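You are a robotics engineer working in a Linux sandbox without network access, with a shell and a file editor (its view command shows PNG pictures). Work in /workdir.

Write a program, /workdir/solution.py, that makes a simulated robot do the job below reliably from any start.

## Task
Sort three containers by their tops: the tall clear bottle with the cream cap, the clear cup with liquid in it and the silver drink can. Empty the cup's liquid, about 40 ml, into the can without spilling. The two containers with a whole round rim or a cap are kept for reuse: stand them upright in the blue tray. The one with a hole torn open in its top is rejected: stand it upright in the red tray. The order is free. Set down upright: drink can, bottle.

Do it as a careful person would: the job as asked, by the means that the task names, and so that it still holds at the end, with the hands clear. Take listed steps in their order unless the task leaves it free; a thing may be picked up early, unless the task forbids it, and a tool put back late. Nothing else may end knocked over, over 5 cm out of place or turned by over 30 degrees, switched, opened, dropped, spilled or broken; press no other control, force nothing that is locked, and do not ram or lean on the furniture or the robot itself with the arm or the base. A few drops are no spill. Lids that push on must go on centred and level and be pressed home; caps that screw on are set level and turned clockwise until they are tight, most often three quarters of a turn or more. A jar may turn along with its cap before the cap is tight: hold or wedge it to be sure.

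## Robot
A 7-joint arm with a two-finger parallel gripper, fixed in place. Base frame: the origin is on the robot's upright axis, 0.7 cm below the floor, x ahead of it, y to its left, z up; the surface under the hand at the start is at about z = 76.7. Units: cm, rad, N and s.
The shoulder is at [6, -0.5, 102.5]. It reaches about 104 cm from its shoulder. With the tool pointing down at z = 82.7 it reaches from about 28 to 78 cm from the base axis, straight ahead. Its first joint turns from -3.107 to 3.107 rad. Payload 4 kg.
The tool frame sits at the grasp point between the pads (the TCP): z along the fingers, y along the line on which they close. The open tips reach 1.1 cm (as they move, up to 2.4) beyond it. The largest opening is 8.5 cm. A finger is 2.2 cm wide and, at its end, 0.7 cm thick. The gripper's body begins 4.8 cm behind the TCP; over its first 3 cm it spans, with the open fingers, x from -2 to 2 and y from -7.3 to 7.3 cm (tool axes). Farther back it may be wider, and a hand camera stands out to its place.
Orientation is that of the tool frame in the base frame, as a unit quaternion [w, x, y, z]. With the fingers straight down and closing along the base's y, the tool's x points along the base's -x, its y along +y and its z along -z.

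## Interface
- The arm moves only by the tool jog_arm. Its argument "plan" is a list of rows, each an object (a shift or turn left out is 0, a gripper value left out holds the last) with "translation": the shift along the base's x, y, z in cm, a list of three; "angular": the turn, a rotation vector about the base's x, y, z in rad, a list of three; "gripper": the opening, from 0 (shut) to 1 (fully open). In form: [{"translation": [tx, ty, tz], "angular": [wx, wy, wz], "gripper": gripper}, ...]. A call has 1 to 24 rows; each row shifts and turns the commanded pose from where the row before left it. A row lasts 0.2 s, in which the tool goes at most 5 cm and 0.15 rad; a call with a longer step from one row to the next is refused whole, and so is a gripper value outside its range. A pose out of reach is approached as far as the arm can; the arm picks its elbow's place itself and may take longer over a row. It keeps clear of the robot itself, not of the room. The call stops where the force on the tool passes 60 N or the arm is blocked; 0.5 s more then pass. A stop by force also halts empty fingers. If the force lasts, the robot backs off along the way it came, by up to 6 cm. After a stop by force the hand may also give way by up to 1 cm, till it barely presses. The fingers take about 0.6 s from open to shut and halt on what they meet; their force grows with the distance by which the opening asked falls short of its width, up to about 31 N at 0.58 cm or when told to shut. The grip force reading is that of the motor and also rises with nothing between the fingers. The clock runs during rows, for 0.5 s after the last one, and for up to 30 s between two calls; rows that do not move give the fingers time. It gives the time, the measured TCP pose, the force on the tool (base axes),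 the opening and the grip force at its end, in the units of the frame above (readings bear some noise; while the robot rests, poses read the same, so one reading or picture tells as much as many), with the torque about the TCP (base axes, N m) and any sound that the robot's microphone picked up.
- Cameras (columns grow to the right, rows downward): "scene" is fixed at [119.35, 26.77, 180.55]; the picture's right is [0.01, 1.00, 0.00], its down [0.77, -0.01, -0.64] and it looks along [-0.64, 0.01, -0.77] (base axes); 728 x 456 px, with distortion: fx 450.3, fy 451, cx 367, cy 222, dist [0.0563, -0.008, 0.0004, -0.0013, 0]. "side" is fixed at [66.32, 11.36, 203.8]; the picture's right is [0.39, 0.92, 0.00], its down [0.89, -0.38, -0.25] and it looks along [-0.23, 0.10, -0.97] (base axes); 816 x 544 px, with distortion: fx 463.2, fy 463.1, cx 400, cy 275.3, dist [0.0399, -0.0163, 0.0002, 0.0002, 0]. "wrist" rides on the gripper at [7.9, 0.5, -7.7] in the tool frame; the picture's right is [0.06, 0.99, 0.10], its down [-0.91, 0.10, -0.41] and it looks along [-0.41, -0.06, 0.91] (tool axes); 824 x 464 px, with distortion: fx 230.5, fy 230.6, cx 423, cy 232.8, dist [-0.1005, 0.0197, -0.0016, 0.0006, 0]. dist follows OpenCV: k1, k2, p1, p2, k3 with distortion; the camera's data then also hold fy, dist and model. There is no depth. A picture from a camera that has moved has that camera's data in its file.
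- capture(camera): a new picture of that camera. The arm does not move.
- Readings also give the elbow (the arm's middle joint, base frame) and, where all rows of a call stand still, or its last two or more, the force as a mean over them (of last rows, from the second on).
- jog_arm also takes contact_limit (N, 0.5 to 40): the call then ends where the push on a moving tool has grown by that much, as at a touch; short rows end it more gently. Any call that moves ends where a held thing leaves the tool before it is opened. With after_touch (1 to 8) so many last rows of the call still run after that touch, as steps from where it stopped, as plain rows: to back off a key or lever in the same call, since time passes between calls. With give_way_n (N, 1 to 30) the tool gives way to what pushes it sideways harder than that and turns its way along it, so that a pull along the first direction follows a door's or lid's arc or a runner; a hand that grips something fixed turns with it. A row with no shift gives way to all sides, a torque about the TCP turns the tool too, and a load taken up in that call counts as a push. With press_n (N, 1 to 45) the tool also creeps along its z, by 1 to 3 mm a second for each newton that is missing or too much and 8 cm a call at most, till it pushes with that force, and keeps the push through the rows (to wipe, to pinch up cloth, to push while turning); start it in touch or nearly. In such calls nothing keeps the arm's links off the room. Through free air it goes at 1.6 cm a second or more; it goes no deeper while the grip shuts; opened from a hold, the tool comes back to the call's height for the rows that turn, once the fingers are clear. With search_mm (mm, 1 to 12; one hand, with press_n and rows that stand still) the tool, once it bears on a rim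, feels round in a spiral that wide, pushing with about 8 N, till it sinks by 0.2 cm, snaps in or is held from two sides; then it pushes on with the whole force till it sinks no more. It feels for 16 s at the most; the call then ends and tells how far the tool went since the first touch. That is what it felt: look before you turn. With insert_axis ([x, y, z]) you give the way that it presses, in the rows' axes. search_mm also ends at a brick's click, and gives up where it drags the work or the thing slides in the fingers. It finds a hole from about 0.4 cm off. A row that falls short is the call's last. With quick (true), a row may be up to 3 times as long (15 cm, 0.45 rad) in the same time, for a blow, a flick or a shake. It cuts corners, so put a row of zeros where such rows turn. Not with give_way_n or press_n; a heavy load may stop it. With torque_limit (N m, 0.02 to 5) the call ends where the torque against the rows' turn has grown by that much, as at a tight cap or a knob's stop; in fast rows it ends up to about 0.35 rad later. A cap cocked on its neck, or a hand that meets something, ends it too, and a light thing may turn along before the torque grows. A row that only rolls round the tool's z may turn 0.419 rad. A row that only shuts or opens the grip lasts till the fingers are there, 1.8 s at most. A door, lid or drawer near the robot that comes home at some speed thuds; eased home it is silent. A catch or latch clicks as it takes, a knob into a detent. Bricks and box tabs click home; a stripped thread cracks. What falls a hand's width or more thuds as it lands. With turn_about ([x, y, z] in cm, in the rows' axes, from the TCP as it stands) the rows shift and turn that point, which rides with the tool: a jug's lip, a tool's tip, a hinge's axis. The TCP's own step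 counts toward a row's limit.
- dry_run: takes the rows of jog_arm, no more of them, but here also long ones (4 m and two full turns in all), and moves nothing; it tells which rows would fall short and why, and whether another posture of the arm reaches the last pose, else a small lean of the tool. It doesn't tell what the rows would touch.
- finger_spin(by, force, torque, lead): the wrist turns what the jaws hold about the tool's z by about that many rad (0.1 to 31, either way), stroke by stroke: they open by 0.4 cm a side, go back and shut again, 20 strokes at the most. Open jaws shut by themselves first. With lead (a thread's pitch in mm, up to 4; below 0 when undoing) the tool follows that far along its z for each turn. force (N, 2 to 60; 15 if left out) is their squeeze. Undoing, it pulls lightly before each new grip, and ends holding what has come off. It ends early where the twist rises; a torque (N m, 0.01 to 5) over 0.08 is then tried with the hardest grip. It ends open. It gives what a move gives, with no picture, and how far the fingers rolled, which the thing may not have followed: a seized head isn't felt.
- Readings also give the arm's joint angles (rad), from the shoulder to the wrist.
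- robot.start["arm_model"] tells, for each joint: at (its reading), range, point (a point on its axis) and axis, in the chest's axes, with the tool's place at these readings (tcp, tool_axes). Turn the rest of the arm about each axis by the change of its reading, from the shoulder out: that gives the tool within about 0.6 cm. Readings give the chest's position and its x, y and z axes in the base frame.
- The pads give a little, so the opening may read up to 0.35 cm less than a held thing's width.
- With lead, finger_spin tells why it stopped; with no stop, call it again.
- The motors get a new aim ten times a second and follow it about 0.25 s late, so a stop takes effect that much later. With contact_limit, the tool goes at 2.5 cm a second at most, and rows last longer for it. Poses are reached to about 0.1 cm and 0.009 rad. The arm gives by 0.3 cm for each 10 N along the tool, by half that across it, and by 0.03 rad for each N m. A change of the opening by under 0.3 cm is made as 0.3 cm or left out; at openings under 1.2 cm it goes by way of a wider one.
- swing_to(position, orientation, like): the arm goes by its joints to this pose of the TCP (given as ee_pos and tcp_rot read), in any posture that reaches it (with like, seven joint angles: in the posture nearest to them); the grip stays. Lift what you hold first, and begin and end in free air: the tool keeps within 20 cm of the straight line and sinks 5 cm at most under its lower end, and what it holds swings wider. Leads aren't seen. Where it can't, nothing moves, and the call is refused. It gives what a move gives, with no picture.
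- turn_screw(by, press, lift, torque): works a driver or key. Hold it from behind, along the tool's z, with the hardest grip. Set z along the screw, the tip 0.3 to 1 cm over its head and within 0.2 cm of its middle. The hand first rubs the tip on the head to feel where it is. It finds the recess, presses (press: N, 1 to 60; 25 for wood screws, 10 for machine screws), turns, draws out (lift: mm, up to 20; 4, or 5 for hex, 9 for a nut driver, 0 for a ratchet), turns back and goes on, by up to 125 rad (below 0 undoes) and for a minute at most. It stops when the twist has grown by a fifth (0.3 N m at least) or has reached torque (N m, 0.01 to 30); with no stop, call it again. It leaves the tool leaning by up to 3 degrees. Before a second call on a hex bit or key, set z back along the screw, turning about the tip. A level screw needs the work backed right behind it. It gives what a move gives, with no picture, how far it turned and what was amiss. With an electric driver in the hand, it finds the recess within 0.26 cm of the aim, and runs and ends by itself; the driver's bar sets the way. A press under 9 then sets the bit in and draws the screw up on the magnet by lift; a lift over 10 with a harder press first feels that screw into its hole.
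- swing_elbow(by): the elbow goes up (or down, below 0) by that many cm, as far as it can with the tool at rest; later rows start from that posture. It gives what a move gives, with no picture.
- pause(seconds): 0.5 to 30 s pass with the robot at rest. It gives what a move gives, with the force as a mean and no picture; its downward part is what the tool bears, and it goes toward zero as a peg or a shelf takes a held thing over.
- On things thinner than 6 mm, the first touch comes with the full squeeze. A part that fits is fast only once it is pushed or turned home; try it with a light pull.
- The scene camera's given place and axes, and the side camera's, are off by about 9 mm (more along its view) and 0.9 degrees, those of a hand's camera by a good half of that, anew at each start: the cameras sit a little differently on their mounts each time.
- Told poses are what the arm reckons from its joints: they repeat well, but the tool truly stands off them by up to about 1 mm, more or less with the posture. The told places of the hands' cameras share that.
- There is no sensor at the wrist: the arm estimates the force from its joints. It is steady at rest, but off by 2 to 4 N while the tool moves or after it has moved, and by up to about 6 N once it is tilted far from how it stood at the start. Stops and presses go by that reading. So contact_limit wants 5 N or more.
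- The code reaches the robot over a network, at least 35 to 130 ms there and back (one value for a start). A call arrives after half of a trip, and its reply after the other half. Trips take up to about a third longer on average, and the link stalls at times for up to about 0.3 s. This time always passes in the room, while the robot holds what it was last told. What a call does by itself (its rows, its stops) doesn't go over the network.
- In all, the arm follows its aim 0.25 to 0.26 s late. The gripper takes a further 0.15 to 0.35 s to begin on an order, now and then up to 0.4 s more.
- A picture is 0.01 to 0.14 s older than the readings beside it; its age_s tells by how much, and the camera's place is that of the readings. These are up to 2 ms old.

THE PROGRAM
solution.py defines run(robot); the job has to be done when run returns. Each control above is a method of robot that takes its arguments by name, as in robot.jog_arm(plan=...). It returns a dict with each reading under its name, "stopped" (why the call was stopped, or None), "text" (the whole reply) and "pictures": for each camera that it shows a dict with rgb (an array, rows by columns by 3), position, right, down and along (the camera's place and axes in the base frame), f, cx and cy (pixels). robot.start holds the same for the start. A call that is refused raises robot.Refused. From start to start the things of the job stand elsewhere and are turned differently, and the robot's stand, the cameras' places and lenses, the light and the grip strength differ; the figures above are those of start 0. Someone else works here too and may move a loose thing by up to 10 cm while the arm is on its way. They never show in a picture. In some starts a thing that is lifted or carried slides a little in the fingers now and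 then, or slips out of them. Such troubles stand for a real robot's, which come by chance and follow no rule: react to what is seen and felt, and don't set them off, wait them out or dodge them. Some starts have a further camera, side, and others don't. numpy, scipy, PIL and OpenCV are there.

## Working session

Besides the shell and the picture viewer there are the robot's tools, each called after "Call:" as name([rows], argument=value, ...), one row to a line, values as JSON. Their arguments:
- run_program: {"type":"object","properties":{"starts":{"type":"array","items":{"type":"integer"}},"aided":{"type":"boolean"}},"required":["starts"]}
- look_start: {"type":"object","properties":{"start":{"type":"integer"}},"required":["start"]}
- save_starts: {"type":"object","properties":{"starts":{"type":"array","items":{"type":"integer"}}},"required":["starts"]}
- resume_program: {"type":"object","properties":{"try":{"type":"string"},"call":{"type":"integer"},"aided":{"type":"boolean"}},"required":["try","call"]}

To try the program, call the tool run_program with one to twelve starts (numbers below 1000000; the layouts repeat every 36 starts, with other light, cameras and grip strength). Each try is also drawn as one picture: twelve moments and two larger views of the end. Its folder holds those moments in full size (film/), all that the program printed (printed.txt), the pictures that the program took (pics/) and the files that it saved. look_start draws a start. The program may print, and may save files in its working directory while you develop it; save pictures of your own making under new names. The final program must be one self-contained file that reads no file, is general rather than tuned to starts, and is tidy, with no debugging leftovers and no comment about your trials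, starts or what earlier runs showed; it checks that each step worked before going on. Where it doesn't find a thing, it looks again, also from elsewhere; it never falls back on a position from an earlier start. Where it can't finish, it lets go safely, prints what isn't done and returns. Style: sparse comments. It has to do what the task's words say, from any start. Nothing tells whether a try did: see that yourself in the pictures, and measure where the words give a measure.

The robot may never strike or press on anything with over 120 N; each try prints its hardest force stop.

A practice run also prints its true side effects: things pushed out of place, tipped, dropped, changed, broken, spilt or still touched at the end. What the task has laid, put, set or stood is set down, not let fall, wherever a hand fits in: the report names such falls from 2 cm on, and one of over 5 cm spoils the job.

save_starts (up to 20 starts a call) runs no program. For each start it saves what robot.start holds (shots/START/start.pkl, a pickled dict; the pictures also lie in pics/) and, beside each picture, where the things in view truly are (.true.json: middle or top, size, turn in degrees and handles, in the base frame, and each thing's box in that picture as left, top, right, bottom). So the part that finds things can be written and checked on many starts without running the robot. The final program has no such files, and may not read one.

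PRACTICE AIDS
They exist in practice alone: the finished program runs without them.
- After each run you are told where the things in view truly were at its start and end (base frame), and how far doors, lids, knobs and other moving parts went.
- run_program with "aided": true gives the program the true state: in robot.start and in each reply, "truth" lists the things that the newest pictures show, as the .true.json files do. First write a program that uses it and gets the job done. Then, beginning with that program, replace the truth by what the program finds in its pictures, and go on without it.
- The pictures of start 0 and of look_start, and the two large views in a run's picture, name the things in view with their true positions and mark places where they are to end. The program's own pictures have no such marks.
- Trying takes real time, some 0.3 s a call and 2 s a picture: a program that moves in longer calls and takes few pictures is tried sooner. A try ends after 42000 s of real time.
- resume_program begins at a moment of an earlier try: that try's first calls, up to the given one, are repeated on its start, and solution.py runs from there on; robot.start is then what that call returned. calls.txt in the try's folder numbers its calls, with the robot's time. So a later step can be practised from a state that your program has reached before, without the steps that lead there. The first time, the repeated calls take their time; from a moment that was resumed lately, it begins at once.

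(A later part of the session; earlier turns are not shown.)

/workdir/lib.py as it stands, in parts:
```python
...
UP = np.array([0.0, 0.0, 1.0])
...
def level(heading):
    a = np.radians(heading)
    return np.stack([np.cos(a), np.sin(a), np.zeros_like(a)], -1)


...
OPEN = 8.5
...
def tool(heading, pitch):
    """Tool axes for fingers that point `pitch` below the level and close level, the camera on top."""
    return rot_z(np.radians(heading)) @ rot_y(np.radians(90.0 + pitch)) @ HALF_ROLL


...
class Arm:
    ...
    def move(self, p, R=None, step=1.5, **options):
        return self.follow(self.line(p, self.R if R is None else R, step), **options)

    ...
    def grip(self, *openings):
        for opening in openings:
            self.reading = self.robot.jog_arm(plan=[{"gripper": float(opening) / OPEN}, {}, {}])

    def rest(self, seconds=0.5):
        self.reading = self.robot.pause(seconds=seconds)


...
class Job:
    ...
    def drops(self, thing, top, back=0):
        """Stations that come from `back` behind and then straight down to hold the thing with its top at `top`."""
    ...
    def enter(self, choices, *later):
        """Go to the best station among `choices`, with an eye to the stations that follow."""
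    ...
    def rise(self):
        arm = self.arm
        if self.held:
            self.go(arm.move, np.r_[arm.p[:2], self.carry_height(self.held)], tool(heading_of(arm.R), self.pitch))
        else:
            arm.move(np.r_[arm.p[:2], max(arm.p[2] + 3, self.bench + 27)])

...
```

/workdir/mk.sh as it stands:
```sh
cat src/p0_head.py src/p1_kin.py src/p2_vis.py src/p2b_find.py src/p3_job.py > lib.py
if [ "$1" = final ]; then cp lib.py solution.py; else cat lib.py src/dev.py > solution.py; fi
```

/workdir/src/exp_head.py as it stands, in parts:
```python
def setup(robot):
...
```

```bash
cd /workdir && cat src/exp_head.py src/exp3.py; cat src/dev.py; cat cs.py; ls runs | tail -30
```

```text
def setup(robot):
    job=Job(robot)
    N={'alcohol dipping cup':job.cup,'empty drink can':job.can,'alcohol bottle':job.bottle,'blue sorting tray':job.trays[0],'red sorting tray':job.trays[1]}
    job.arm.move(job.arm.p+np.array([-5,0,10]))
    for c in robot.start['pictures']:
      for t in robot.capture(camera=c)['truth']:
        o=N.get(t['name'])
        if o is not None:
            o.top=np.r_[t['centre'][:2],t['foot_top_z'][0]+o.height]
            if isinstance(o,Tray): o.heading=t['yaw']+90;job.bench=t['foot_top_z'][0]
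    def tr(name='empty drink can'):
        for t in robot.capture(camera='wrist')['truth']:
            if t['name']==name: return t
    def rd():
        a=job.arm.reading
        return f"{a['grip_width']}/{a['grip_force']}"+('S' if a['stopped'] else '')
    F=open('exp.txt','w')
    def out(*a,**k): print(*a,file=F,flush=True,**k)
    return job,job.arm,tr,rd,out
def run(robot):
    job,arm,tr,rd,out=setup(robot)
    cup,can=job.cup,job.can
    ck=lambda:' CRACK' if 'crack' in arm.reading['text'] else ''
    st=job.enter(job.drops(can,can.top))
    for k in range(16):
        h=st.heading-16+4*(k%9);R=tool(h,st.pitch);e=(0,.2,-.2)[k%3] if k<9 else 0
        off=-rot_z(np.radians(h))@np.add(can.seat,(0,e,0))
        arm.move(can.top+off+7*UP,R);t=tr();can.top[:2]=t['centre'][:2];low=can.top+off
        arm.move(low+6*UP)
        if k<9: arm.grip(4.6)
        arm.grip(5.2);out('up' if k<9 else 'dn',e,rd(),end=': ');bad=''
        for z in np.arange(4.8,-0.1,-0.8):
            ok=arm.move(low+z*UP,step=.25,contact_limit=12);out(f"{arm.squeeze}"+('' if ok else 'S')+ck(),end=' ');bad+=ck()
            if not ok: break
        else:
            f=arm.reading['force'][2]
            arm.move(low+2*UP);arm.rest(3);t=tr();out(f'F{f:.0f} lift',rd()+ck(),round(t['foot_top_z'][0]-job.bench,1),t['tilt'],end='')
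            arm.move(low,step=.4);bad+=ck()
        out();arm.grip(7)
        if bad: break
    arm.grip(OPEN);job.rise()


import pickle as _pk, time as _tm
_N={'alcohol dipping cup':'cup','empty drink can':'can','alcohol bottle':'bottle','blue sorting tray':'blue','red sorting tray':'red'}
class _Spy:
    def __init__(s,robot):
        s._r=robot;s.start=robot.start;s.Refused=robot.Refused;s.tag='';s.n=0;s.last=robot.start;s.f=open('log.txt','w');s.seen={};s.shots=[]
        s.shots.append(dict(n=0,tag='start',pic=robot.start['pictures'].get('wrist'),truth=robot.start.get('truth'),state=s.state()))
    def state(s): return {k:s.last[k] for k in('t','ee_pos','tcp_rot','grip_width','joint angles')}
    def log(s,*a): print('   #',*a,file=s.f,flush=True)
    def __getattr__(s,name):
        fn=getattr(s._r,name)
        def call(**kw):
            s.n+=1
            try:r=fn(**kw)
            except s.Refused as e: s.log('REFUSED',name,e);raise
            if 'ee_pos' in r:
                s.last=r
                extra=[l for l in r['text'].split('\n') if not l.startswith(('t:','ee_pos','tcp_rot','force','mean force','torque','grip_','joint','elbow','chest'))]
                if name!='pause' or kw.get('seconds',0)>1 or extra or r['stopped']: print(s.n,name,r['t'],r['ee_pos'],'F',r['force'],'g',r['grip_width'],r['grip_force'],'q',np.round(r['joint angles'],2).tolist(),('STOP '+r['stopped']) if r['stopped'] else '',('NOTE %s'%extra) if extra else '',file=s.f,flush=True)
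            elif name=='dry_run':
                if 'short' in r['text']: s.log('DRY',r['text'])
            elif name=='capture':
                s.shots.append(dict(n=s.n,tag=s.tag,pic=list(r['pictures'].values())[0],truth=r.get('truth'),state=s.state()))
                ch=[]
                for t in r.get('truth') or []:
                    if t['name'] in _N:
                        v=(t['centre'],t['tilt'])
                        if s.seen.get(t['name'])!=v: ch.append(f"{_N[t['name']]} {t['centre']} tilt {t['tilt']} rel {np.round(np.array(t['centre'])-s.last['ee_pos'],1).tolist()}")
                        s.seen[t['name']]=v
                print(s.n,'capture',s.tag,*ch,file=s.f,flush=True)
            return r
        return call

import sys as _sys, traceback as _tb
def _f(x):
    if isinstance(x,np.ndarray): return np.round(x,2).tolist() if x.size<8 else '..'
    if isinstance(x,(Thing,Tray)): return x.name+str(_f(x.top))+(' h%.0f'%x.heading if isinstance(x,Tray) else '')
    if isinstance(x,Station): return 'station turn %d pitch %d cost %.2f q%s'%(wrap(x.heading-bearing(x.poses[-1][0])),x.pitch,x.cost,_f(x.joints[0]))
    if isinstance(x,(list,tuple)): return [_f(y) for y in x if not isinstance(y,(View,Job))][:4]
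    if isinstance(x,(float,np.floating)): return round(float(x),2)
    return x if not isinstance(x,View) else ''
def _trace(owner,name,args=True,when=None):
    fn=owner[name] if isinstance(owner,dict) else getattr(owner,name)
    def w(*a,**k):
        r=fn(*a,**k)
        if when is None or when(_sys._getframe(1).f_code.co_name): SPY.log(name,_f([x for x in a if isinstance(x,(Thing,Tray))]) if args else '','->',_f(r))
        return r
    owner.__setitem__(name,w) if isinstance(owner,dict) else setattr(owner,name,w)
for _n in('sightings','spot_thing','find_seat','find_hole','find_rise','find_tray'): _trace(globals(),_n)
_trace(globals(),'best_place',when=lambda c:c in('spot_thing','pour'))
for _n in('enter','touch_down','inspect'): _trace(Job,_n)
_look=Job.look
def _lk(s):
    f=_sys._getframe(1);o=f.f_locals.get('thing') or f.f_locals.get('item')
    SPY.tag=f.f_code.co_name+(' '+o.name if o else '');v=_look(s);SPY.shots[-1].update(hidden=v.hidden,mount=v.mount);return v
Job.look=_lk
_lg=Job.let_go
def _lg2(s): SPY.log('TROUBLE',_tb.format_exc()[-700:]);_lg(s)
Job.let_go=_lg2
_sv=Job.survey
def _sv2(s): _sv(s);SPY.log('SURVEY',_f(s.things),_f(s.trays),_f(s.bench),_f(s.mount[:3]),_f(np.degrees(s.mount[3:])))
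Job.survey=_sv2
_run=run
def run(robot):
    global SPY
    SPY=_Spy(robot);t=_tm.process_time()
    try:_run(SPY)
    finally:
        SPY.log('cpu',_tm.process_time()-t)
        _pk.dump(SPY.shots,open('shots.pkl','wb'))
import sys,glob,re,os
for d in sorted(glob.glob('runs/'+sys.argv[1]+'*')):
    L=open(d+'/log.txt').read().split('\n');out=[];on=False;g=None
    for l in L:
        m=re.search(r' g ([\d.]+) ([\d.]+)',l)
        if m: g=f"{m[1]}/{m[2]}"
        if 'capture approach can' in l: on=1
        if 'capture stand can' in l: on=0
        if not on: continue
        if 'find_rise' in l: out.append(g+'^'+l.split('-> ')[1]);on=2;tail=[]
        elif 'capture ease' in l:
            on=1
            while out and '^' not in out[-1]: out.pop()
        elif on==2:
            if m and float(m[1])<5.8: out.append(m[2]+('L' if 'left the tool' in l else 'T' if 'STOP' in l else ''))
            if 'touch_down' in l: out.append('td'+l.split('-> ')[1])
            if 'find_seat' in l: out.append('seat'+l.split('-> ')[1].replace(' ',''))
            m=re.search(r'capture .* can \[[^]]*\] tilt (\d+) rel (\[[^]]*\])',l)
            if m: out.append('t'+m[1]+m[2].replace(' ',''))
    print(d[5:],*out,open(d+'/printed.txt').read().strip().replace('\n',' '))
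021_start19
021_start20
021_start21
021_start22
021_start23
021_start24
022_start25
022_start26
022_start27
022_start28
022_start29
022_start31
022_start32
022_start33
022_start34
022_start35
023_start27
023_start29
024_start27
024_start29
025_start27
025_start29
026_start10
026_start27
026_start29
026_start35
027_start16
027_start17
027_start27
027_start35
```

```bash
cd /workdir && cat runs/027_start27/exp.txt; echo; cat runs/026_start27/exp.txt; echo; cat runs/027_start35/exp.txt; echo; tail -5 runs/027_start27/calls.txt | cut -c1-400; echo; cat runs/025_start27/exp.txt | cut -c1-300; cat runs/024_start27/exp.txt | cut -c1-400; cat runs/023_start27/exp.txt | cut -c1-400
```

```text
up 0 5.24/0.1: 0.3 2.3 2.9 3.8 3.5 3.7 4.5 F7 lift 5.4/3.7 1.7 0
up 0.2 5.28/0.1: 0.7 1.5S 
up -0.2 5.16/0.1: 1.4 1.8 2.4 2.9 2.7 3.1 3.4 F6 lift 5.28/2.5 1.9 0
up 0 5.16/0.1: 1.6 2.2 2.5 2.7 2.6 3.0 3.2 F8 lift 5.28/2.8 1.8 0
up 0.2 5.16/0.0: 1.8 1.3S 
up -0.2 5.2/0.1: 1.1 2.9 3.3 3.7 4.2 5.1 5.3 F9 lift 5.36/3.8 1.7 0
up 0 5.24/0.1: 1.7 0.3 CRACK 0.1 0.1 0.2 0.1 0.1 F2 lift 5.24/0.0 0.0 0

W 5.3: 5.32/0.0 F2|5.32/0.1 F3|5.36/0.2 F3|5.36/1.0 F2|5.36/1.3 F3|5.36/0.9 F3|5.36/1.2 F3| lift 5.36/1.1 1.9 0 > 5.36/1.0 1.9 0 down 5.36/1.0
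W 5.2: 5.28/0.0 F1|5.28/0.1 F1|5.28/1.2 F1|5.28/0.7 F2|5.2/0.0 F2 CRACK|5.2/0.0 F2|5.2/0.1 F2| lift 5.2/0.0 0.0 0 > 5.2/0.1 CRACK 0.0 1 down 5.2/0.0

up 0 5.2/0.1: 0.4 1.1 1.3 1.5 2.7 2.5 2.8 F7 lift 5.32/2.5 1.9 0
up 0.2 5.24/0.1: 1.3 1.8S 
up -0.2 5.24/0.1: 1.1 2.4 3.4 3.3 3.3 3.9 3.6 F10 lift 5.4/2.9 1.9 0
up 0 5.28/0.0: 3.3 2.3S 
up 0.2 5.2/0.1: 1.0S 
up -0.2 5.24/0.1: 1.1 1.8 1.8 2.5 2.7 1.9S 
up 0 5.2/0.0: 0.6 1.3 2.1 2.1 2.0 2.7 2.8 F7 lift 5.32/2.1 1.9 0
up 0.2 5.24/0.1: 0.9 1.8 1.8 2.4 2.2 2.4 2.8 F7 lift 5.32/2.2 1.9 0
up -0.2 5.2/0.1: 1.2 1.4 2.0 2.7 2.7 2.5 2.8 F8 lift 5.36/2.4 1.9 0
dn 0 5.24/0.1: 1.2 2.1 2.4 2.4S 
dn 0 5.24/0.2: 0.1 0.9 0.9 1.5 1.5 2.5 2.8 F6 lift 5.32/2.1 1.8 0
dn 0 5.24/0.0: 0.7 1.5 2.2 2.0 2.4 1.9 2.7 F7 lift 5.36/2.1 1.9 0
dn 0 5.24/0.1: 1.3 1.2 1.4 1.6 2.2 2.1 2.4 F4 lift 5.36/2.4 1.9 0
dn 0 5.2/0.0: 0.8 1.7 2.1 2.4 1.6 2.7 3.0 F6 lift 5.32/2.3 1.9 0
dn 0 5.24/0.1: 1.4 1.9 1.7 2.0 2.4 2.1 3.0 F7 lift 5.36/2.9 1.9 0
dn 0 5.24/0.0: 1.1 1.5 2.1 2.0 2.5 2.5 2.3 F6 lift 5.36/2.5 1.9 0

105 157.4 s capture
106 159.3 s jog_arm
107 160.9 s jog_arm
108 162.4 s jog_arm
109 165.4 s jog_arm

A 6.72/2.4(1.2) 6.72/2.1 | A1 6.72/3.2(0.9) 6.72/2.6 | plain 6.72/2.9(1.0) 6.72/3.0 | cl 6.72/2.9(1.3) 6.72/3.0 | reopen 6.72/3.3(1.2)
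A 6.76/18.2(1.2) 6.76/19.0 | A1 6.76/18.5(1.1) 6.76/18.1 | plain 6.76/18.6(1.2) 6.76/18.6 | cl 6.76/18.7(1.8) 6.76/18.9 | reopen 6.72/1.1(1.7)
A 6.72/1.8(1.2) 6.72/2.1 | A1 6.72/2.3(1.1) 6.72/2.9 | plain 6.72/3.2(1.2) 6.72/2.8 | cl 6.72/3.0(1.4) 6.72/2.3 | reopen 6.72/2.5(1.2)
W 5.5: 5.2 5.52/0.0 F1|4.8 5.52/0.0 F1|4.4 5.52/0.1 F1|4.0 5.52/0.1 F1|3.6 5.52/0.0 F1|3.2 5.52/0.0 F2|2.8 5.52/0.0 F2|2.4 5.52/0.0 F2|2.0 5.52/0.0 F1|1.6 5.52/0.3 F1|1.2 5.52/0.0 F1|0.8 5.52/0.0 F2|0.4 5.52/0.0 F1|-0.0 5.52/0.1 F2|lift 5.52/0.0 0.0 0
W 5.4: 5.2 5.4/0.1 F1|4.8 5.4/0.0 F2|4.4 5.4/0.0 F1|4.0 5.4/0.0 F2|3.6 5.4/0.0 F1|3.2 5.4/0.0 F1|2.8 5.4/0.1 F2|2.4 5.4/0.0 F2|2.0 5.4/0.0 F2|1.6 5.4/0.5 F3|1.2 5.44/0.6 F4|0.8 5.44/0.6 F3|0.4 5.44/1.0 F4|-0.0 5.44/0.9 F3|lift 5.44/0.9 1.5 0
W 5.3: 5.2 5.32/0.1 F1|4.8 5.32/0.0 F2|4.4 5.32/0.2 F1|4.0 5.32/0.1 F2|3.6 5.32/0.1 F1|3.2 5.36/0.1 F2|2.8 5.36/0.8 F2|2.4 5.36/0.8 F2|2.0 5.36/1.4 F3|1.6 5.36/1.2 F3|1.2 5.36/1.1 F2|0.8 5.36/1.3 F2|0.4 5.36/1.6 F2|-0.0 5.36/0.6 F2|lift 5.36/0.8 1.5 0
W 5.2: 5.2 5.16/0.0 F2|4.8 5.2/1.4 F3|4.4 5.24/1.8 F2|4.0 5.24/1.6 F2|3.6 5.24/1.6 F3|3.2 5.24/2.1 F3|2.8 5.24/1.8 F3|2.4 5.24/2.3 F3|2.0 5.24/2.0 F4|1.6 5.24/2.5 F6|1.2 5.28/2.7 F6|0.8 5.28/2.9 F6|0.4 5.28/2.9 F7|-0.0 5.28/3.3 F7|lift 5.28/2.7 1.4 0
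6.8: 6.92/1.4 6.92/1.7 (1.3) | 6.7: 6.92/17.7 6.92/17.8 (1.7) | 
6.8: 6.88/2.2 6.88/2.3 (1.1) | 6.7: 6.88/18.2 6.88/18.0 (1.7) | 
6.8: 6.88/1.9 6.88/1.4 (1.1) | 6.7: 6.88/17.8 6.88/18.2 (1.7) | 
6.8: 6.84/1.0 6.84/1.1 (1.1) | 6.7: 6.88/18.5 6.88/18.3 (1.4) | 
6.8: 6.8/0.3 6.8/0.2 (1.1) | 6.7: 6.8/2.2 6.8/2.5 (1.2) | 6.6: 6.84/15.7 6.84/16.3 (2.3) | 
6.8: 6.84/0.0 6.84/0.1 (1.4) | 6.7: 6.76/0.0 6.76/0.1 (1.6) | 6.6: 6.8/18.4 6.8/18.2 (1.3) | 
6.8: 6.8/0.2 6.8/0.2 (1.1) | 6.7: 6.72/1.3 6.72/1.1 (1.2) | 6.6: 6.72/2.3 6.72/2.0 (1.3) | 
6.8: 6.8/0.9 6.8/0.2 (1.2) | 6.7: 6.76/0.1 6.76/0.5 (1.1) | 6.6: 6.76/28.5 6.76/27.6 (1.7) | 
6.8: 6.84/0.1 6.84/0.1 (1.3) | 6.7: 6.76/0.1 6.76/0.2 (1.3) | 6.6: 6.76/17.7 6.76/18.5 (1.8) | 
6.8: 6.76/0.1 6.76/0.0 (1.2) | 6.7: 6.76/1.8 6.76/1.9 (1.1) | 6.6: 6.8/17.8 6.8/17.7 (1.5) | 
6.8: 6.8/0.2 6.8/0.3 (1.1) | 6.7: 6.8/1.2 6.8/2.3 (1.2) | 6.6: 6.84/16.3 6.84/16.8 (1.7) | 
6.8: 6.84/0.2 6.84/0.4 (1.4) | 6.7: 6.8/1.2 6.8/0.9 (1.5) | 6.6: 6.84/18.7 6.84/17.7 (1.4) | 
6.8: 6.88/0.5 6.88/0.2 (1.3) | 6.7: 6.84/3.5 6.84/3.3 (1.4) | 6.6: 6.84/16.4 6.84/16.2 (2.3) | 
6.8: 6.88/0.6 6.88/0.3 (1.4) | 6.7: 6.84/3.6 6.84/3.8 (1.4) | 6.6: 6.88/16.4 6.88/16.3 (1.7) | 
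6.8: 6.84/1.4 6.84/1.1 (1.1) | 6.7: 6.88/18.1 6.88/18.3 (1.6) | 
6.8: 6.84/0.4 6.84/1.1 (1.1) | 6.7: 6.88/17.7 6.88/18.3 (1.8) | 
6.8: 6.88/1.7 6.88/1.5 (1.1) | 6.7: 6.92/18.1 6.92/18.2 (1.8) | 
-12: 6.92/2.1 6.92/1.8 | -11: 6.88/2.4 6.88/2.3 | -10: 6.88/0.5 6.88/0.1 | -9: 6.88/1.9 6.88/1.5 | -8: 6.88/0.5 6.88/0.1 | -7: 6.88/0.0 6.88/0.0 | -6: 6.88/0.0 6.88/0.0 | -5: 6.88/0.1 6.88/0.1 | -4: 6.88/0.0 6.88/0.1 | -3: 6.88/0.0 6.88/0.0 | -2: 6.88/0.0 6.88/0.1 | -1: 6.88/0.1 6.88/0.0 | 0: 6.84/0.1 6.84/0.0 | 1: 6.84/0.0 6.84/0.0 | 2: 6.88/0.3 6.88/0.5 | 3: 6.84/0.0 6.84/0.1 | 4: 6.88/0.1 6.88/
t: 263.7
ee_pos: [44.77, -5.81, 89.35]
tcp_rot: [-0.001, 0.819, 0.574, 0.0]
force: [1.3, 1.4, 2.4]
mean force: [1.17, 1.31, 2.47]
torque: [-0.1, 0.35, 0.01]
grip_width: 5.4
grip_force: 0.1
joint angles: [-0.269, 0.398, -0.155, 1.913, 0.08, 0.838, 1.293]
elbow: [21.51, -4.81, 141.31]
chest position: [0.01, 0.01, 102.47]
chest axes: [[1.0, 0.0, 0.0], [0.0, 1.0, 0.0], [0.0, 0.0, 1.0]]
heard: crack
fingers rolled: -0.506
strokes: 1
{'name': 'empty drink can', 'centre': [44.8, -5.8, 84.2], 'size': [5.8, 5.7, 14.6], 'yaw': 50.0, 'tilt': 0, 'foot_top_z': [76.9, 91.5]}
5.4/0.0
5.4/0.1 {'name': 'empty drink can', 'centre': [44.8, -5.8, 84.2], 'size': [5.8, 5.7, 14.6], 'yaw': 50.0, 'tilt': 0, 'foot_top_z': [76.9, 91.5]}
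```

```bash
cd /workdir && cat src/exp_can.py | head -45; cat src/exp_can2.py | head -42; ls runs | head -40 | tr '\n' ' '; ls runs/027_start27; ls
```

```text
def run(robot):
    job=Job(robot);arm=job.arm
    N={'alcohol dipping cup':job.cup,'empty drink can':job.can,'alcohol bottle':job.bottle,'blue sorting tray':job.trays[0],'red sorting tray':job.trays[1]}
    def tr(r,name='empty drink can'):
        for t in r['truth']:
            if t['name']==name: return t
    r0=robot.capture(camera='scene')
    for t in r0['truth']+robot.capture(camera='wrist')['truth']:
        o=N.get(t['name'])
        if o is not None:
            o.top=np.r_[t['centre'][:2],t['foot_top_z'][0]+o.height]
            if isinstance(o,Tray): o.heading=t['yaw']+90;job.bench=t['foot_top_z'][0]
    can=job.can;can.seat=(0.3,0,2.2)
    st=job.enter(job.drops(can,can.top))
    F=open('exp.txt','w')
    for k,dh in enumerate(range(-40,41,10)):
        t=tr(robot.capture(camera='wrist')) or tr(r0)
        can.top=np.r_[t['centre'][:2],can.top[2]]
        h=st.heading+dh
        low=can.top-2.2*UP-0.3*level(h)
        if not np.isfinite(job.crowding([(low,tool(h,st.pitch))],OPEN,can)): continue
        arm.move(low+8*UP,tool(h,st.pitch));arm.move(low,step=1)
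        arm.grip(6.3)
        line=f"rel{wrap(h-t['yaw']):.0f}:"
        for o in np.arange(5.6,5.05,-0.1):
            arm.grip(o+0.31);arm.grip(o);a=arm.reading
            line+=f" {o:.1f}>{a['grip_width']}/{a['grip_force']}"+('S' if a['stopped'] else '')
            if a['stopped'] or a['grip_force']>=0.7: break
            if o<5.45:
                arm.move(low+1*UP,step=.5);t=tr(robot.capture(camera='wrist'));line+=f"(up{t['foot_top_z'][0]-job.bench:.1f})";arm.move(low,step=.5)
        arm.move(low+1*UP,step=.5)
        r=robot.jog_arm(plan=[{'translation':[0,0,z]} for z in (2,-2,2,-2,2,-2,0)]);arm.rest(5)
        t=tr(robot.capture(camera='wrist'))
        line+=f" | {r['grip_width']}/{r['grip_force']} up{t['foot_top_z'][0]-job.bench:.1f} t{t['tilt']}"+('S' if r['stopped'] else '')
        arm.p,arm.R=arm.measured()
        ok=arm.follow([(low+z*UP,arm.R) for z in np.linspace(0.8,-0.8,12)],contact_limit=6)
        line+=f" press {arm.reading['ee_pos'][2]-low[2]:.2f} {'free' if ok else 'touch'} {arm.reading['grip_width']}/{arm.squeeze}"
        print(line,file=F,flush=True)
        arm.grip(6.2);arm.grip(OPEN);arm.move(low+8*UP)
    job.rise()


def run(robot):
    job=Job(robot);arm=job.arm
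    N={'alcohol dipping cup':job.cup,'empty drink can':job.can,'alcohol bottle':job.bottle,'blue sorting tray':job.trays[0],'red sorting tray':job.trays[1]}
    def tr(r,name='empty drink can'):
        for t in r['truth']:
            if t['name']==name: return t
    r0=robot.capture(camera='scene')
    for t in r0['truth']+robot.capture(camera='wrist')['truth']:
        o=N.get(t['name'])
        if o is not None:
            o.top=np.r_[t['centre'][:2],t['foot_top_z'][0]+o.height]
            if isinstance(o,Tray): o.heading=t['yaw']+90;job.bench=t['foot_top_z'][0]
    can=job.can;can.seat=(-1.5,0,3.5);can.pitches=(15,22,30)
    st=job.enter(job.drops(can,can.top))
    F=open('exp.txt','w')
    for k,ahead in enumerate((-2.0,-2.5,-1.5,-3,-1.0)):
        t=tr(robot.capture(camera='wrist')) or tr(r0)
        can.top=np.r_[t['centre'][:2],can.top[2]]
        h=st.heading
        low=can.top-3.5*UP-ahead*level(h)
        arm.move(low+8*UP,tool(h,st.pitch));ok=arm.move(low,step=1,contact_limit=8)
        arm.grip(6.8)
        line=f"p{st.pitch} a{ahead} {ok}:"
        for o in np.arange(6.2,4.55,-0.1):
            arm.grip(o+0.31);arm.grip(o);a=arm.reading
            if a['grip_force']>0.2 or a['stopped'] or o<5.55: line+=f" {o:.1f}>{a['grip_width']}/{a['grip_force']}"+('S' if a['stopped'] else '')
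            if a['stopped'] or a['grip_force']>=3 or a['grip_width']-o>0.085 and a['grip_force']>1: break
        arm.move(low+1*UP,step=.5)
        r=robot.jog_arm(plan=[{'translation':[0,0,z]} for z in (2,-2,2,-2,2,-2,0)]);arm.rest(5)
        t=tr(robot.capture(camera='wrist'))
        line+=f" | {r['grip_width']}/{r['grip_force']} up{t['foot_top_z'][0]-job.bench:.1f} t{t['tilt']} a{(np.array(t['centre'])-low)@level(h):.1f}"+('S' if r['stopped'] else '')
        arm.p,arm.R=arm.measured()
        ok=arm.follow([(low+z*UP,arm.R) for z in np.linspace(0.8,-0.8,12)],contact_limit=6)
        line+=f" press {arm.reading['ee_pos'][2]-low[2]:.2f} {'free' if ok else 'touch'} {arm.reading['grip_width']}/{arm.squeeze}"
        print(line,file=F,flush=True)
        arm.grip(6.2);arm.grip(OPEN);arm.move(low+8*UP)
    job.rise()
003_start0 004_start0 005_start0 006_start0 007_start0 007_start108 007_start36 007_start72 008_start0 008_start108 008_start36 008_start72 009_start1 009_start13 009_start18 009_start2 009_start3 009_start30 009_start36 009_start39 009_start4 009_start5 009_start7 009_start8 010_start13 010_start2 010_start3 010_start4 011_start0 011_start3 011_start5 011_start7 012_start0 012_start13 012_start2 012_start3 013_start0 013_start2 013_start3 013_start30 calls.txt
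exp.txt
film
film.png
pics
printed.txt
solution.py
base.py
cmp.py
crop.py
cs.py
ds.py
g0.py
g1.py
k0.py
lg.sh
lib.py
lib_old.py
lst.py
memtest.py
mk.sh
mont.py
mv.py
o3
params.json
pics
plantest.py
pourx.py
pt2.py
runs
shots
solution.py
src
src_bak20
start0
sub.py
t1.py
t2.py
t3.py
t4.py
tmp.py
tmp_a.png
v
v_can2.png
vis0.py
```

```bash
cd /workdir && cat > src/exp3.py <<'EOF'
def run(robot):
    import os
    job,arm,tr,rd,out=setup(robot)
    cup,can=job.cup,job.can
    ck=lambda:' CRACK' if 'crack' in arm.reading['text'] else ''
    out(os.getcwd())
    k=int(abs(can.top[0])*10)%2
    can.seat=(0,0,3);can.pitches=(88,80,70) 
    st=job.enter(job.drops(can,can.top))
    out('pitch',st.pitch)
    for z in (1.2,0.8,0.4,0,-0.5,-1,-2):
        t=tr();can.top[:2]=t['centre'][:2]
        arm.move(can.top+z*UP,step=.7)
        arm.grip(5.9);arm.grip(4.9);c=ck();out(z,rd(),c,end=' ')
        arm.move(arm.p+1*UP,step=.4);c+=ck();arm.rest(2);c+=ck();t=tr();out(rd(),c,round(t['foot_top_z'][0]-job.bench,1),t['tilt'],t['size'])
        arm.move(arm.p-1*UP,step=.4)
        arm.grip(6);arm.grip(OPEN)
        if c: break
    arm.grip(OPEN);job.rise()
EOF
sh mk.sh; cat lib.py src/exp_head.py src/exp3.py > solution.py
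```

```text
(no output)
```

Call:
run_program(starts=[27,35], aided=true)

```text
start 27: the program ran to its end; ended at 106 s after 79 calls; force stops 0; side effects: none; picture: runs/028_start27/film.png
truly, at the start (base frame, cm): alcohol dipping cup middle [34.9, -9.6, 79.9], turned 88.0 degrees; empty drink can middle [44.8, -5.8, 84.2], turned 22.0 degrees; blue sorting tray middle [49.8, 32.3, 78.9], turned 64.0 degrees; red sorting tray middle [41.3, 64.3, 78.9], turned 86.0 degrees; alcohol bottle middle [89.5, 9.0, 86.5], turned -162.0 degrees; grey heating plate plug middle [58.2, 11.9, 80.1], turned -6.0 degrees; power strip switch middle [62.3, 11.5, 79.8], turned to -11.0 degrees (shut -11.0, open 11.0)
truly, at the end (base frame, cm): alcohol dipping cup middle [34.9, -9.6, 79.9], turned 88.0 degrees; empty drink can middle [44.9, -5.7, 84.2], turned 22.0 degrees; blue sorting tray middle [49.8, 32.3, 78.9], turned 64.0 degrees; red sorting tray middle [41.3, 64.3, 78.9], turned 86.0 degrees; alcohol bottle middle [89.5, 9.0, 86.5], turned -162.0 degrees; grey heating plate cord middle [56.0, -14.4, 77.7]; white charging lead middle [64.0, 2.3, 81.1]; grey heating plate plug middle [58.2, 11.9, 80.1], turned -6.0 degrees; white charging plug middle [63.9, -10.8, 77.3], turned 80.0 degrees; grey USB plug middle [66.0, 11.1, 84.2], turned -6.0 degrees; power strip switch middle [62.3, 11.5, 79.8], turned to -11.0 degrees (shut -11.0, open 11.0); blue test phone middle [63.2, -18.5, 77.3], turned 84.0 degrees; white phone charger middle [66.0, 11.1, 81.2], turned -6.0 degrees; yellow power strip middle [63.8, 11.3, 78.3], turned -6.0 degrees; brown power strip cord middle [50.9, -31.8, 77.5]; black iron plug middle [69.6, 10.7,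 80.1], turned -6.0 degrees
truly, parts that move: power strip switch turns from -11 (shut) to 11 (open) degrees: -11 at the start, -11 to -11 on the way, -11 at the end

start 35: the program ran to its end; ended at 107 s after 79 calls; force stops 0; side effects: none; picture: runs/028_start35/film.png
truly, at the start (base frame, cm): alcohol dipping cup middle [33.9, -0.5, 78.4], turned 109.0 degrees; empty drink can middle [25.8, 5.3, 82.6], turned 151.0 degrees; blue sorting tray middle [39.1, 33.6, 77.3], turned -82.0 degrees; red sorting tray middle [39.1, 62.9, 77.3], turned 86.0 degrees; alcohol bottle middle [83.8, 13.3, 84.9], turned -159.0 degrees
truly, at the end (base frame, cm): alcohol dipping cup middle [33.9, -0.5, 78.4], turned 109.0 degrees; empty drink can middle [25.8, 5.3, 82.6], turned 151.0 degrees; blue sorting tray middle [39.1, 33.6, 77.3], turned -82.0 degrees; red sorting tray middle [39.1, 62.9, 77.3], turned 86.0 degrees; alcohol bottle middle [83.8, 13.3, 84.9], turned -159.0 degrees; grey heating plate plug middle [52.4, 14.6, 78.5], turned -3.0 degrees; white charging lead middle [58.7, 5.5, 79.5]; power strip switch middle [56.5, 14.4, 78.2], turned to -11.0 degrees (shut -11.0, open 11.0); grey heating plate cord middle [51.5, -11.8, 76.1]; grey USB plug middle [60.2, 14.2, 82.6], turned -3.0 degrees; white phone charger middle [60.2, 14.2, 79.6], turned -3.0 degrees; yellow power strip middle [58.0, 14.3, 76.7], turned -3.0 degrees; white charging plug middle [59.2, -7.7, 75.7], turned 84.0 degrees
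truly, parts that move: power strip switch turns from -11 (shut) to 11 (open) degrees: -11 at the start, -11 to -11 on the way, -11 at the end
```

```bash
cd /workdir && cat runs/028_start*/exp.txt
```

```text
/workdir/runs/028_start27
pitch 88
1.2 5.12/8.6  5.12/8.6  0.9 0 [5.8, 5.7, 14.6]
0.8 5.12/7.0  5.12/7.4  1.0 0 [5.8, 5.7, 14.6]
0.4 5.12/7.6  5.12/7.7  1.0 0 [5.8, 5.7, 14.6]
0 5.16/7.5  5.16/7.2  1.0 0 [5.8, 5.7, 14.6]
-0.5 5.16/7.6  5.16/7.5  1.0 0 [5.8, 5.7, 14.6]
-1 5.2/7.8  5.2/8.0  0.9 0 [5.8, 5.7, 14.6]
-2 5.12/8.4  5.12/7.9  1.0 0 [5.8, 5.7, 14.6]
/workdir/runs/028_start35
pitch 70
1.2 5.16/5.5  5.16/5.8  1.0 0 [5.8, 5.7, 14.6]
0.8 5.2/5.3  5.2/4.7  1.0 0 [5.8, 5.7, 14.6]
0.4 5.2/5.7  5.2/5.3  0.9 0 [5.8, 5.7, 14.6]
0 5.2/6.0  5.2/5.5  1.0 0 [5.8, 5.7, 14.6]
-0.5 5.2/6.9  5.2/6.1  1.0 0 [5.8, 5.7, 14.6]
-1 5.24/7.1  5.24/6.7  1.0 0 [5.8, 5.7, 14.6]
-2 5.24/7.6  5.24/8.0  1.0 0 [5.8, 5.7, 14.6]
```

```bash
cd /workdir && grep -n -B6 -A2 crack runs/022_start27/log.txt | cut -c1-150 | head -30; cat > src/exp3.py <<'EOF'
def run(robot):
    import os
    job,arm,tr,rd,out=setup(robot)
    cup,can=job.cup,job.can
    ck=lambda:' CRACK' if 'crack' in arm.reading['text'] else ''
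    n=int(os.getcwd().split('start')[-1]);v=n//36
    can.seat=(0,0,3);can.pitches=(88,80,70) if v==2 else (58,)
    st=job.enter(job.drops(can,can.top))
    out('variant',v,'pitch',st.pitch)
    if v==0: T=[(d,4.9,0,0) for d in (0,0.5,1,1.5,2,2.5,3,3.5)]
    if v in(1,2): T=[(0.7,a,0,0) for a in np.arange(5.3,4.25,-.1)]
    if v==3: T=[(0.7,4.9,h,e) for h in range(-12,13,4) for e in (0,.3)]
    for d,a,h,e in T:
        t=tr();can.top[:2]=t['centre'][:2]
        arm.move(can.top-d*UP+e*level(st.heading+90),tool(st.heading+h,st.pitch),step=.7)
        arm.grip(5.9);arm.grip(a);c=ck();out(d,round(a,1),h,e,':',rd(),c,end=' ')
        arm.move(arm.p+1*UP,step=.4);c+=ck();arm.rest(2);c+=ck();t=tr();out(rd(),c,round(t['foot_top_z'][0]-job.bench,1),t['tilt'])
        arm.move(arm.p-1*UP,step=.4);c+=ck()
        arm.grip(6);arm.grip(OPEN)
        if c: break
    arm.grip(OPEN);job.rise()
EOF
cat lib.py src/exp_head.py src/exp3.py > solution.py
```

```text
180-166 capture ease_on can
181-   # find_rise ['can[44.75, -5.93, 91.68]'] -> 0.0
182-167 jog_arm 332.8 [44.45, -6.18, 89.99] F [1.9, 1.4, 1.0] g 5.44 0.7 q [-0.61, 0.33, -0.04, 2.21, -0.94, 0.67, 2.08]  
183-168 jog_arm 334.1 [44.45, -6.19, 89.99] F [2.1, 1.1, 1.0] g 6.24 0.1 q [-0.61, 0.33, -0.04, 2.21, -0.94, 0.67, 2.08]  
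184-169 jog_arm 335.4 [44.47, -6.16, 88.79] F [1.1, 1.2, 2.7] g 6.24 0.1 q [-0.62, 0.36, -0.05, 2.22, -0.98, 0.64, 2.14]  
185-170 jog_arm 337.0 [44.47, -6.16, 88.79] F [1.0, 1.5, 3.0] g 5.76 0.5 q [-0.62, 0.36, -0.05, 2.22, -0.98, 0.64, 2.14]  
186:171 jog_arm 338.9 [44.46, -6.16, 88.76] F [1.4, 1.0, 2.8] g 5.4 0.2 q [-0.62, 0.36, -0.05, 2.23, -0.98, 0.64, 2.14] STOP stopped in row 3: the hel
187-173 capture ease_on can can [44.8, -5.7, 84.2] tilt 0 rel [0.3, 0.5, -4.6]
188-174 jog_arm 341.4 [44.45, -6.2, 90.02] F [2.5, 1.4, 0.5] g 5.36 0.4 q [-0.61, 0.33, -0.04, 2.21, -0.94, 0.67, 2.09]  
```

Call:
run_program(starts=[27,63,99,135], aided=true)

```text
start 27: the program ran to its end; ended at 120 s after 89 calls; force stops 0; side effects: none; picture: runs/029_start27/film.png
truly, at the start (base frame, cm): alcohol dipping cup middle [34.9, -9.6, 79.9], turned 88.0 degrees; empty drink can middle [44.8, -5.8, 84.2], turned 22.0 degrees; blue sorting tray middle [49.8, 32.3, 78.9], turned 64.0 degrees; red sorting tray middle [41.3, 64.3, 78.9], turned 86.0 degrees; alcohol bottle middle [89.5, 9.0, 86.5], turned -162.0 degrees; grey heating plate plug middle [58.2, 11.9, 80.1], turned -6.0 degrees; power strip switch middle [62.3, 11.5, 79.8], turned to -11.0 degrees (shut -11.0, open 11.0)
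truly, at the end (base frame, cm): alcohol dipping cup middle [34.9, -9.6, 79.9], turned 88.0 degrees; empty drink can middle [44.9, -5.6, 84.2], turned 22.0 degrees; blue sorting tray middle [49.8, 32.3, 78.9], turned 64.0 degrees; red sorting tray middle [41.3, 64.3, 78.9], turned 86.0 degrees; alcohol bottle middle [89.5, 9.0, 86.5], turned -162.0 degrees; grey heating plate cord middle [56.0, -14.4, 77.7]; white charging lead middle [64.0, 2.3, 81.1]; grey heating plate plug middle [58.2, 11.9, 80.1], turned -6.0 degrees; white charging plug middle [63.9, -10.8, 77.3], turned 80.0 degrees; grey USB plug middle [66.0, 11.1, 84.2], turned -6.0 degrees; power strip switch middle [62.3, 11.5, 79.8], turned to -11.0 degrees (shut -11.0, open 11.0); blue test phone middle [63.2, -18.5, 77.3], turned 84.0 degrees; white phone charger middle [66.0, 11.1, 81.2], turned -6.0 degrees; yellow power strip middle [63.8, 11.3, 78.3], turned -6.0 degrees; black iron plug middle [69.6, 10.7, 80.1], turned -6.0 degrees; brown power strip cord middle [50.9, -31.8, 77.5]
truly, parts that move: power strip switch turns from -11 (shut) to 11 (open) degrees: -11 at the start, -11 to -11 on the way, -11 at the end

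start 63: the program ran to its end; ended at 119 s after 89 calls; force stops 0; side effects: drink can broken; picture: runs/029_start63/film.png
truly, at the start (base frame, cm): alcohol dipping cup middle [34.9, -9.6, 79.9], turned 88.0 degrees; empty drink can middle [44.8, -5.8, 84.2], turned 22.0 degrees; blue sorting tray middle [49.8, 32.3, 78.9], turned 64.0 degrees; red sorting tray middle [41.3, 64.3, 78.9], turned 86.0 degrees; alcohol bottle middle [89.5, 9.0, 86.5], turned -162.0 degrees; grey heating plate cord middle [56.0, -14.4, 77.7]
truly, at the end (base frame, cm): alcohol dipping cup middle [34.9, -9.6, 79.9], turned 88.0 degrees; empty drink can middle [45.0, -5.6, 84.2], turned 22.0 degrees; blue sorting tray middle [49.8, 32.3, 78.9], turned 64.0 degrees; red sorting tray middle [41.3, 64.3, 78.9], turned 86.0 degrees; alcohol bottle middle [89.5, 9.0, 86.5], turned -162.0 degrees; grey heating plate cord middle [56.0, -14.4, 77.7]; white charging lead middle [64.0, 2.3, 81.1]; grey heating plate plug middle [58.2, 11.9, 80.1], turned -6.0 degrees; white charging plug middle [63.9, -10.8, 77.3], turned 80.0 degrees; grey USB plug middle [66.0, 11.1, 84.2], turned -6.0 degrees; power strip switch middle [62.3, 11.5, 79.8], turned to -11.0 degrees (shut -11.0, open 11.0); blue test phone middle [63.2, -18.5, 77.3], turned 84.0 degrees; white phone charger middle [66.0, 11.1, 81.2], turned -6.0 degrees; yellow power strip middle [63.8, 11.3, 78.3], turned -6.0 degrees; brown power strip cord middle [50.9, -31.8, 77.5]; black iron plug middle [69.6, 10.7, 80.1], turned -6.0 degrees
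truly, parts that move: power strip switch turns from -11 (shut) to 11 (open) degrees: -11 at the start, -11 to -11 on the way, -11 at the end

start 99: the program ran to its end; ended at 107 s after 79 calls; force stops 0; side effects: drink can broken; picture: runs/029_start99/film.png
truly, at the start (base frame, cm): alcohol dipping cup middle [34.9, -9.6, 79.9], turned 88.0 degrees; empty drink can middle [44.8, -5.8, 84.2], turned 22.0 degrees; blue sorting tray middle [49.8, 32.3, 78.9], turned 64.0 degrees; red sorting tray middle [41.3, 64.3, 78.9], turned 86.0 degrees; alcohol bottle middle [89.5, 9.0, 86.5], turned -162.0 degrees
truly, at the end (base frame, cm): alcohol dipping cup middle [34.9, -9.6, 79.9], turned 88.0 degrees; empty drink can middle [44.9, -5.8, 84.2], turned 21.0 degrees; blue sorting tray middle [49.8, 32.3, 78.9], turned 64.0 degrees; red sorting tray middle [41.3, 64.3, 78.9], turned 86.0 degrees; alcohol bottle middle [89.5, 9.0, 86.5], turned -162.0 degrees; grey heating plate cord middle [56.0, -14.4, 77.7]; white charging lead middle [64.0, 2.3, 81.1]; grey heating plate plug middle [58.2, 11.9, 80.1], turned -6.0 degrees; white charging plug middle [63.9, -10.8, 77.3], turned 80.0 degrees; grey USB plug middle [66.0, 11.1, 84.2], turned -6.0 degrees; power strip switch middle [62.3, 11.5, 79.8], turned to -11.0 degrees (shut -11.0, open 11.0); blue test phone middle [63.2, -18.5, 77.3], turned 84.0 degrees; white phone charger middle [66.0, 11.1, 81.2], turned -6.0 degrees; yellow power strip middle [63.8, 11.3, 78.3], turned -6.0 degrees; brown power strip cord middle [50.9, -31.8, 77.5]; black iron plug middle [69.6, 10.7, 80.1], turned -6.0 degrees
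truly, parts that move: power strip switch turns from -11 (shut) to 11 (open) degrees: -11 at the start, -11 to -11 on the way, -11 at the end

start 135: the program ran to its end; ended at 44 s after 30 calls; force stops 0; side effects: drink can broken; picture: runs/029_start135/film.png
truly, at the start (base frame, cm): alcohol dipping cup middle [34.9, -9.6, 79.9], turned 88.0 degrees; empty drink can middle [44.8, -5.8, 84.2], turned 22.0 degrees; blue sorting tray middle [49.8, 32.3, 78.9], turned 64.0 degrees; red sorting tray middle [41.3, 64.3, 78.9], turned 86.0 degrees; alcohol bottle middle [89.5, 9.0, 86.5], turned -162.0 degrees; grey heating plate plug middle [58.2, 11.9, 80.1], turned -6.0 degrees; grey USB plug middle [66.0, 11.1, 84.2], turned -6.0 degrees; white charging lead middle [64.0, 2.3, 81.1]; power strip switch middle [62.3, 11.5, 79.8], turned to -11.0 degrees (shut -11.0, open 11.0); white phone charger middle [66.0, 11.1, 81.2], turned -6.0 degrees; yellow power strip middle [63.8, 11.3, 78.3], turned -6.0 degrees; black iron plug middle [69.6, 10.7, 80.1], turned -6.0 degrees; grey heating plate cord middle [56.0, -14.4, 77.7]
truly, at the end (base frame, cm): alcohol dipping cup middle [34.9, -9.6, 79.9], turned 88.0 degrees; empty drink can middle [44.8, -5.8, 84.2], turned 22.0 degrees; blue sorting tray middle [49.8, 32.3, 78.9], turned 64.0 degrees; red sorting tray middle [41.3, 64.3, 78.9], turned 86.0 degrees; alcohol bottle middle [89.5, 9.0, 86.5], turned -162.0 degrees; grey heating plate cord middle [56.0, -14.4, 77.7]; white charging lead middle [64.0, 2.3, 81.1]; grey heating plate plug middle [58.2, 11.9, 80.1], turned -6.0 degrees; white charging plug middle [63.9, -10.8, 77.3], turned 80.0 degrees; grey USB plug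 middle [66.0, 11.1, 84.2], turned -6.0 degrees; power strip switch middle [62.3, 11.5, 79.8], turned to -11.0 degrees (shut -11.0, open 11.0); blue test phone middle [63.2, -18.5, 77.3], turned 84.0 degrees; white phone charger middle [66.0, 11.1, 81.2], turned -6.0 degrees; yellow power strip middle [63.8, 11.3, 78.3], turned -6.0 degrees; brown power strip cord middle [50.9, -31.8, 77.5]; black iron plug middle [69.6, 10.7, 80.1], turned -6.0 degrees
truly, parts that move: power strip switch turns from -11 (shut) to 11 (open) degrees: -11 at the start, -11 to -11 on the way, -11 at the end
```

```bash
cd /workdir && cat runs/029_start*/exp.txt
```

```text
variant 3 pitch 58
0.7 4.9 -12 0 : 5.15/11.8  5.15/12.2  1.0 0
0.7 4.9 -12 0.3 : 4.96/0.0S  CRACK 4.96/0.0  CRACK 0.0 0
variant 0 pitch 58
0 4.9 0 0 : 5.2/7.9  5.2/7.3  1.0 0
0.5 4.9 0 0 : 5.2/8.0  5.2/7.5  1.0 0
1 4.9 0 0 : 5.12/8.3  5.12/8.4  1.0 1
1.5 4.9 0 0 : 5.12/7.2  5.12/7.3  1.0 0
2 4.9 0 0 : 5.16/7.5  5.16/7.3  1.0 1
2.5 4.9 0 0 : 5.16/7.8  5.16/8.0  1.0 0
3 4.9 0 0 : 5.2/7.7  5.2/7.1  0.9 0
3.5 4.9 0 0 : 5.16/10.4  5.16/10.6  0.9 1
variant 1 pitch 58
0.7 5.3 0 0 : 5.4/2.4  5.4/2.4  1.1 0
0.7 5.2 0 0 : 5.4/5.3  5.4/4.2  1.0 0
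0.7 5.1 0 0 : 5.37/7.3  5.37/7.2  0.9 0
0.7 5.0 0 0 : 5.33/10.4  5.33/10.8  0.9 0
0.7 4.9 0 0 : 5.29/11.9  5.29/11.4  0.9 0
0.7 4.8 0 0 : 5.14/12.1  5.14/11.8  1.0 0
0.7 4.7 0 0 : 5.07/12.9  5.07/12.3  0.9 0
0.7 4.6 0 0 : 5.0/14.7  5.0/13.4  CRACK 0.9 0
variant 2 pitch 88
0.7 5.3 0 0 : 5.36/2.2  5.36/2.4  1.0 0
0.7 5.2 0 0 : 5.32/5.1  5.32/5.0  1.0 0
0.7 5.1 0 0 : 5.28/8.4  5.28/8.4  1.0 0
0.7 5.0 0 0 : 5.2/8.4  5.2/8.7  0.9 0
0.7 4.9 0 0 : 5.12/9.4  5.12/9.6  1.0 0
0.7 4.8 0 0 : 5.04/10.2  5.04/8.9  0.9 0
0.7 4.7 0 0 : 4.96/10.6  CRACK 4.96/10.9  CRACK 0.9 0
```

```bash
cd /workdir && grep -il crack runs/*/log.txt runs/*/exp.txt runs/*/printed.txt 2>/dev/null; for f in $(grep -il crack runs/*/log.txt); do echo $f; grep -m1 -B2 -A1 crack $f | sed 's/ q \[[^]]*\]//' | cut -c1-220; done; cat runs/011_start0/exp.txt | cut -c1-260; cat runs/012_start0/exp.txt | cut -c1-260
```

```text
runs/009_start2/log.txt
runs/009_start3/log.txt
runs/009_start30/log.txt
runs/009_start36/log.txt
runs/009_start4/log.txt
runs/009_start8/log.txt
runs/010_start3/log.txt
runs/022_start27/log.txt
runs/022_start35/log.txt
runs/023_start27/exp.txt
runs/023_start29/exp.txt
runs/026_start27/exp.txt
runs/026_start29/exp.txt
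runs/027_start27/exp.txt
runs/029_start135/exp.txt
runs/029_start63/exp.txt
runs/029_start99/exp.txt
runs/009_start2/log.txt
133 jog_arm 201.7 [36.33, 7.78, 88.17] F [-2.4, 2.7, 0.7] g 6.26 0.0  
134 jog_arm 203.0 [36.34, 7.78, 88.19] F [-2.2, 2.0, 0.8] g 5.44 1.3  
135 jog_arm 204.6 [36.29, 7.79, 88.24] F [-1.0, 1.6, 2.8] g 4.73 3.5  NOTE ['heard: crack']
136 jog_arm 206.3 [36.3, 7.82, 90.21] F [1.1, 3.3, -0.5] g 4.73 2.9  
runs/009_start3/log.txt
136 jog_arm 218.8 [42.68, 9.93, 87.51] F [-3.0, 0.2, 0.4] g 6.24 0.0  
137 jog_arm 220.3 [42.68, 9.93, 87.53] F [-3.1, 0.2, 1.5] g 5.44 1.1  
138 jog_arm 222.4 [42.68, 9.88, 87.58] F [-3.1, 0.1, 3.1] g 4.91 7.1  NOTE ['heard: crack']
139 jog_arm 224.2 [42.69, 9.93, 89.53] F [-3.1, 0.6, -0.1] g 4.91 6.8  
runs/009_start30/log.txt
134 jog_arm 206.9 [33.51, 13.03, 86.3] F [0.5, 0.2, 0.8] g 6.19 0.1  
135 jog_arm 208.4 [33.51, 13.03, 86.31] F [0.5, 0.2, 1.1] g 5.47 2.8  
136 jog_arm 210.6 [33.52, 13.0, 86.33] F [0.8, 0.1, 0.5] g 4.83 0.1 STOP stopped in row 3: the held thing left the tool; the commanded pose is now the measured one NOTE ['heard: crack', 'stopped in row 3: the held thing 
137 jog_arm 212.3 [33.58, 12.95, 88.28] F [-0.1, 1.3, -0.5] g 4.83 0.1  
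runs/009_start36/log.txt
134 jog_arm 203.2 [30.28, 12.01, 87.97] F [-1.2, -0.1, -2.2] g 6.25 0.1  
135 jog_arm 204.6 [30.28, 12.01, 87.98] F [-1.3, 0.1, -1.7] g 5.43 0.6  
136 jog_arm 206.1 [30.33, 11.97, 88.14] F [-1.2, 1.2, 2.3] g 4.69 11.0  NOTE ['heard: crack']
137 jog_arm 207.9 [30.27, 12.02, 89.98] F [-1.2, 0.1, -4.0] g 4.69 10.3  
runs/009_start4/log.txt
133 jog_arm 217.3 [32.6, 13.18, 87.39] F [0.1, -1.5, 0.9] g 6.24 0.1  
134 jog_arm 219.2 [32.61, 13.19, 87.4] F [0.3, -1.5, 1.5] g 5.44 0.9  
135 jog_arm 220.8 [32.61, 13.24, 87.53] F [0.4, -0.7, 3.4] g 4.76 10.5  NOTE ['heard: crack']
136 jog_arm 222.6 [32.57, 13.23, 89.39] F [0.1, -2.1, -1.1] g 4.76 10.2  
runs/009_start8/log.txt
137 jog_arm 217.0 [35.94, -0.68, 86.7] F [0.2, -2.2, 1.7] g 6.24 0.0  
138 jog_arm 218.6 [35.94, -0.68, 86.7] F [0.1, -2.3, 1.8] g 5.48 1.5  
139 jog_arm 220.1 [35.92, -0.72, 86.79] F [0.1, -1.9, 4.5] g 5.08 8.2  NOTE ['heard: crack']
140 jog_arm 221.9 [35.85, -0.72, 88.69] F [-0.4, -1.3, -0.1] g 5.08 8.4  
runs/010_start3/log.txt
134 jog_arm 310.0 [42.57, 9.92, 87.18] F [1.1, 3.0, 1.5] g 5.4 5.5  
135 jog_arm 311.6 [42.57, 9.92, 87.18] F [1.1, 2.9, 0.6] g 6.01 0.0  
136 jog_arm 314.1 [42.6, 9.82, 87.15] F [1.1, 1.7, 0.5] g 5.4 0.1 STOP stopped in row 3: the held thing left the tool; the commanded pose is now the measured one NOTE ['heard: crack', 'stopped in row 3: the held thing le
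137 jog_arm 315.7 [42.6, 9.82, 87.14] F [1.0, 1.9, 0.4] g 6.01 0.0  
runs/022_start27/log.txt
169 jog_arm 335.4 [44.47, -6.16, 88.79] F [1.1, 1.2, 2.7] g 6.24 0.1  
170 jog_arm 337.0 [44.47, -6.16, 88.79] F [1.0, 1.5, 3.0] g 5.76 0.5  
171 jog_arm 338.9 [44.46, -6.16, 88.76] F [1.4, 1.0, 2.8] g 5.4 0.2 STOP stopped in row 3: the held thing left the tool; the commanded pose is now the measured one NOTE ['heard: crack', 'stopped in row 3: the held thing 
173 capture ease_on can can [44.8, -5.7, 84.2] tilt 0 rel [0.3, 0.5, -4.6]
runs/022_start35/log.txt
199 jog_arm 385.7 [25.71, 5.87, 87.09] F [-1.5, 0.8, 1.3] g 6.16 0.0  
200 jog_arm 387.1 [25.71, 5.87, 87.09] F [-1.5, 0.9, 1.3] g 5.76 0.0  
201 jog_arm 389.1 [25.68, 5.88, 87.13] F [-1.7, 0.5, 0.7] g 6.24 0.1 STOP stopped in row 3: the held thing left the tool; the commanded pose is now the measured one NOTE ['heard: crack', 'stopped in row 3: the held thing
203 capture ease_on can can [25.8, 5.3, 82.6] tilt 0 rel [0.1, -0.6, -4.5]cat: runs/011_start0/exp.txt: No such file or directory
cat: runs/012_start0/exp.txt: No such file or directory
```

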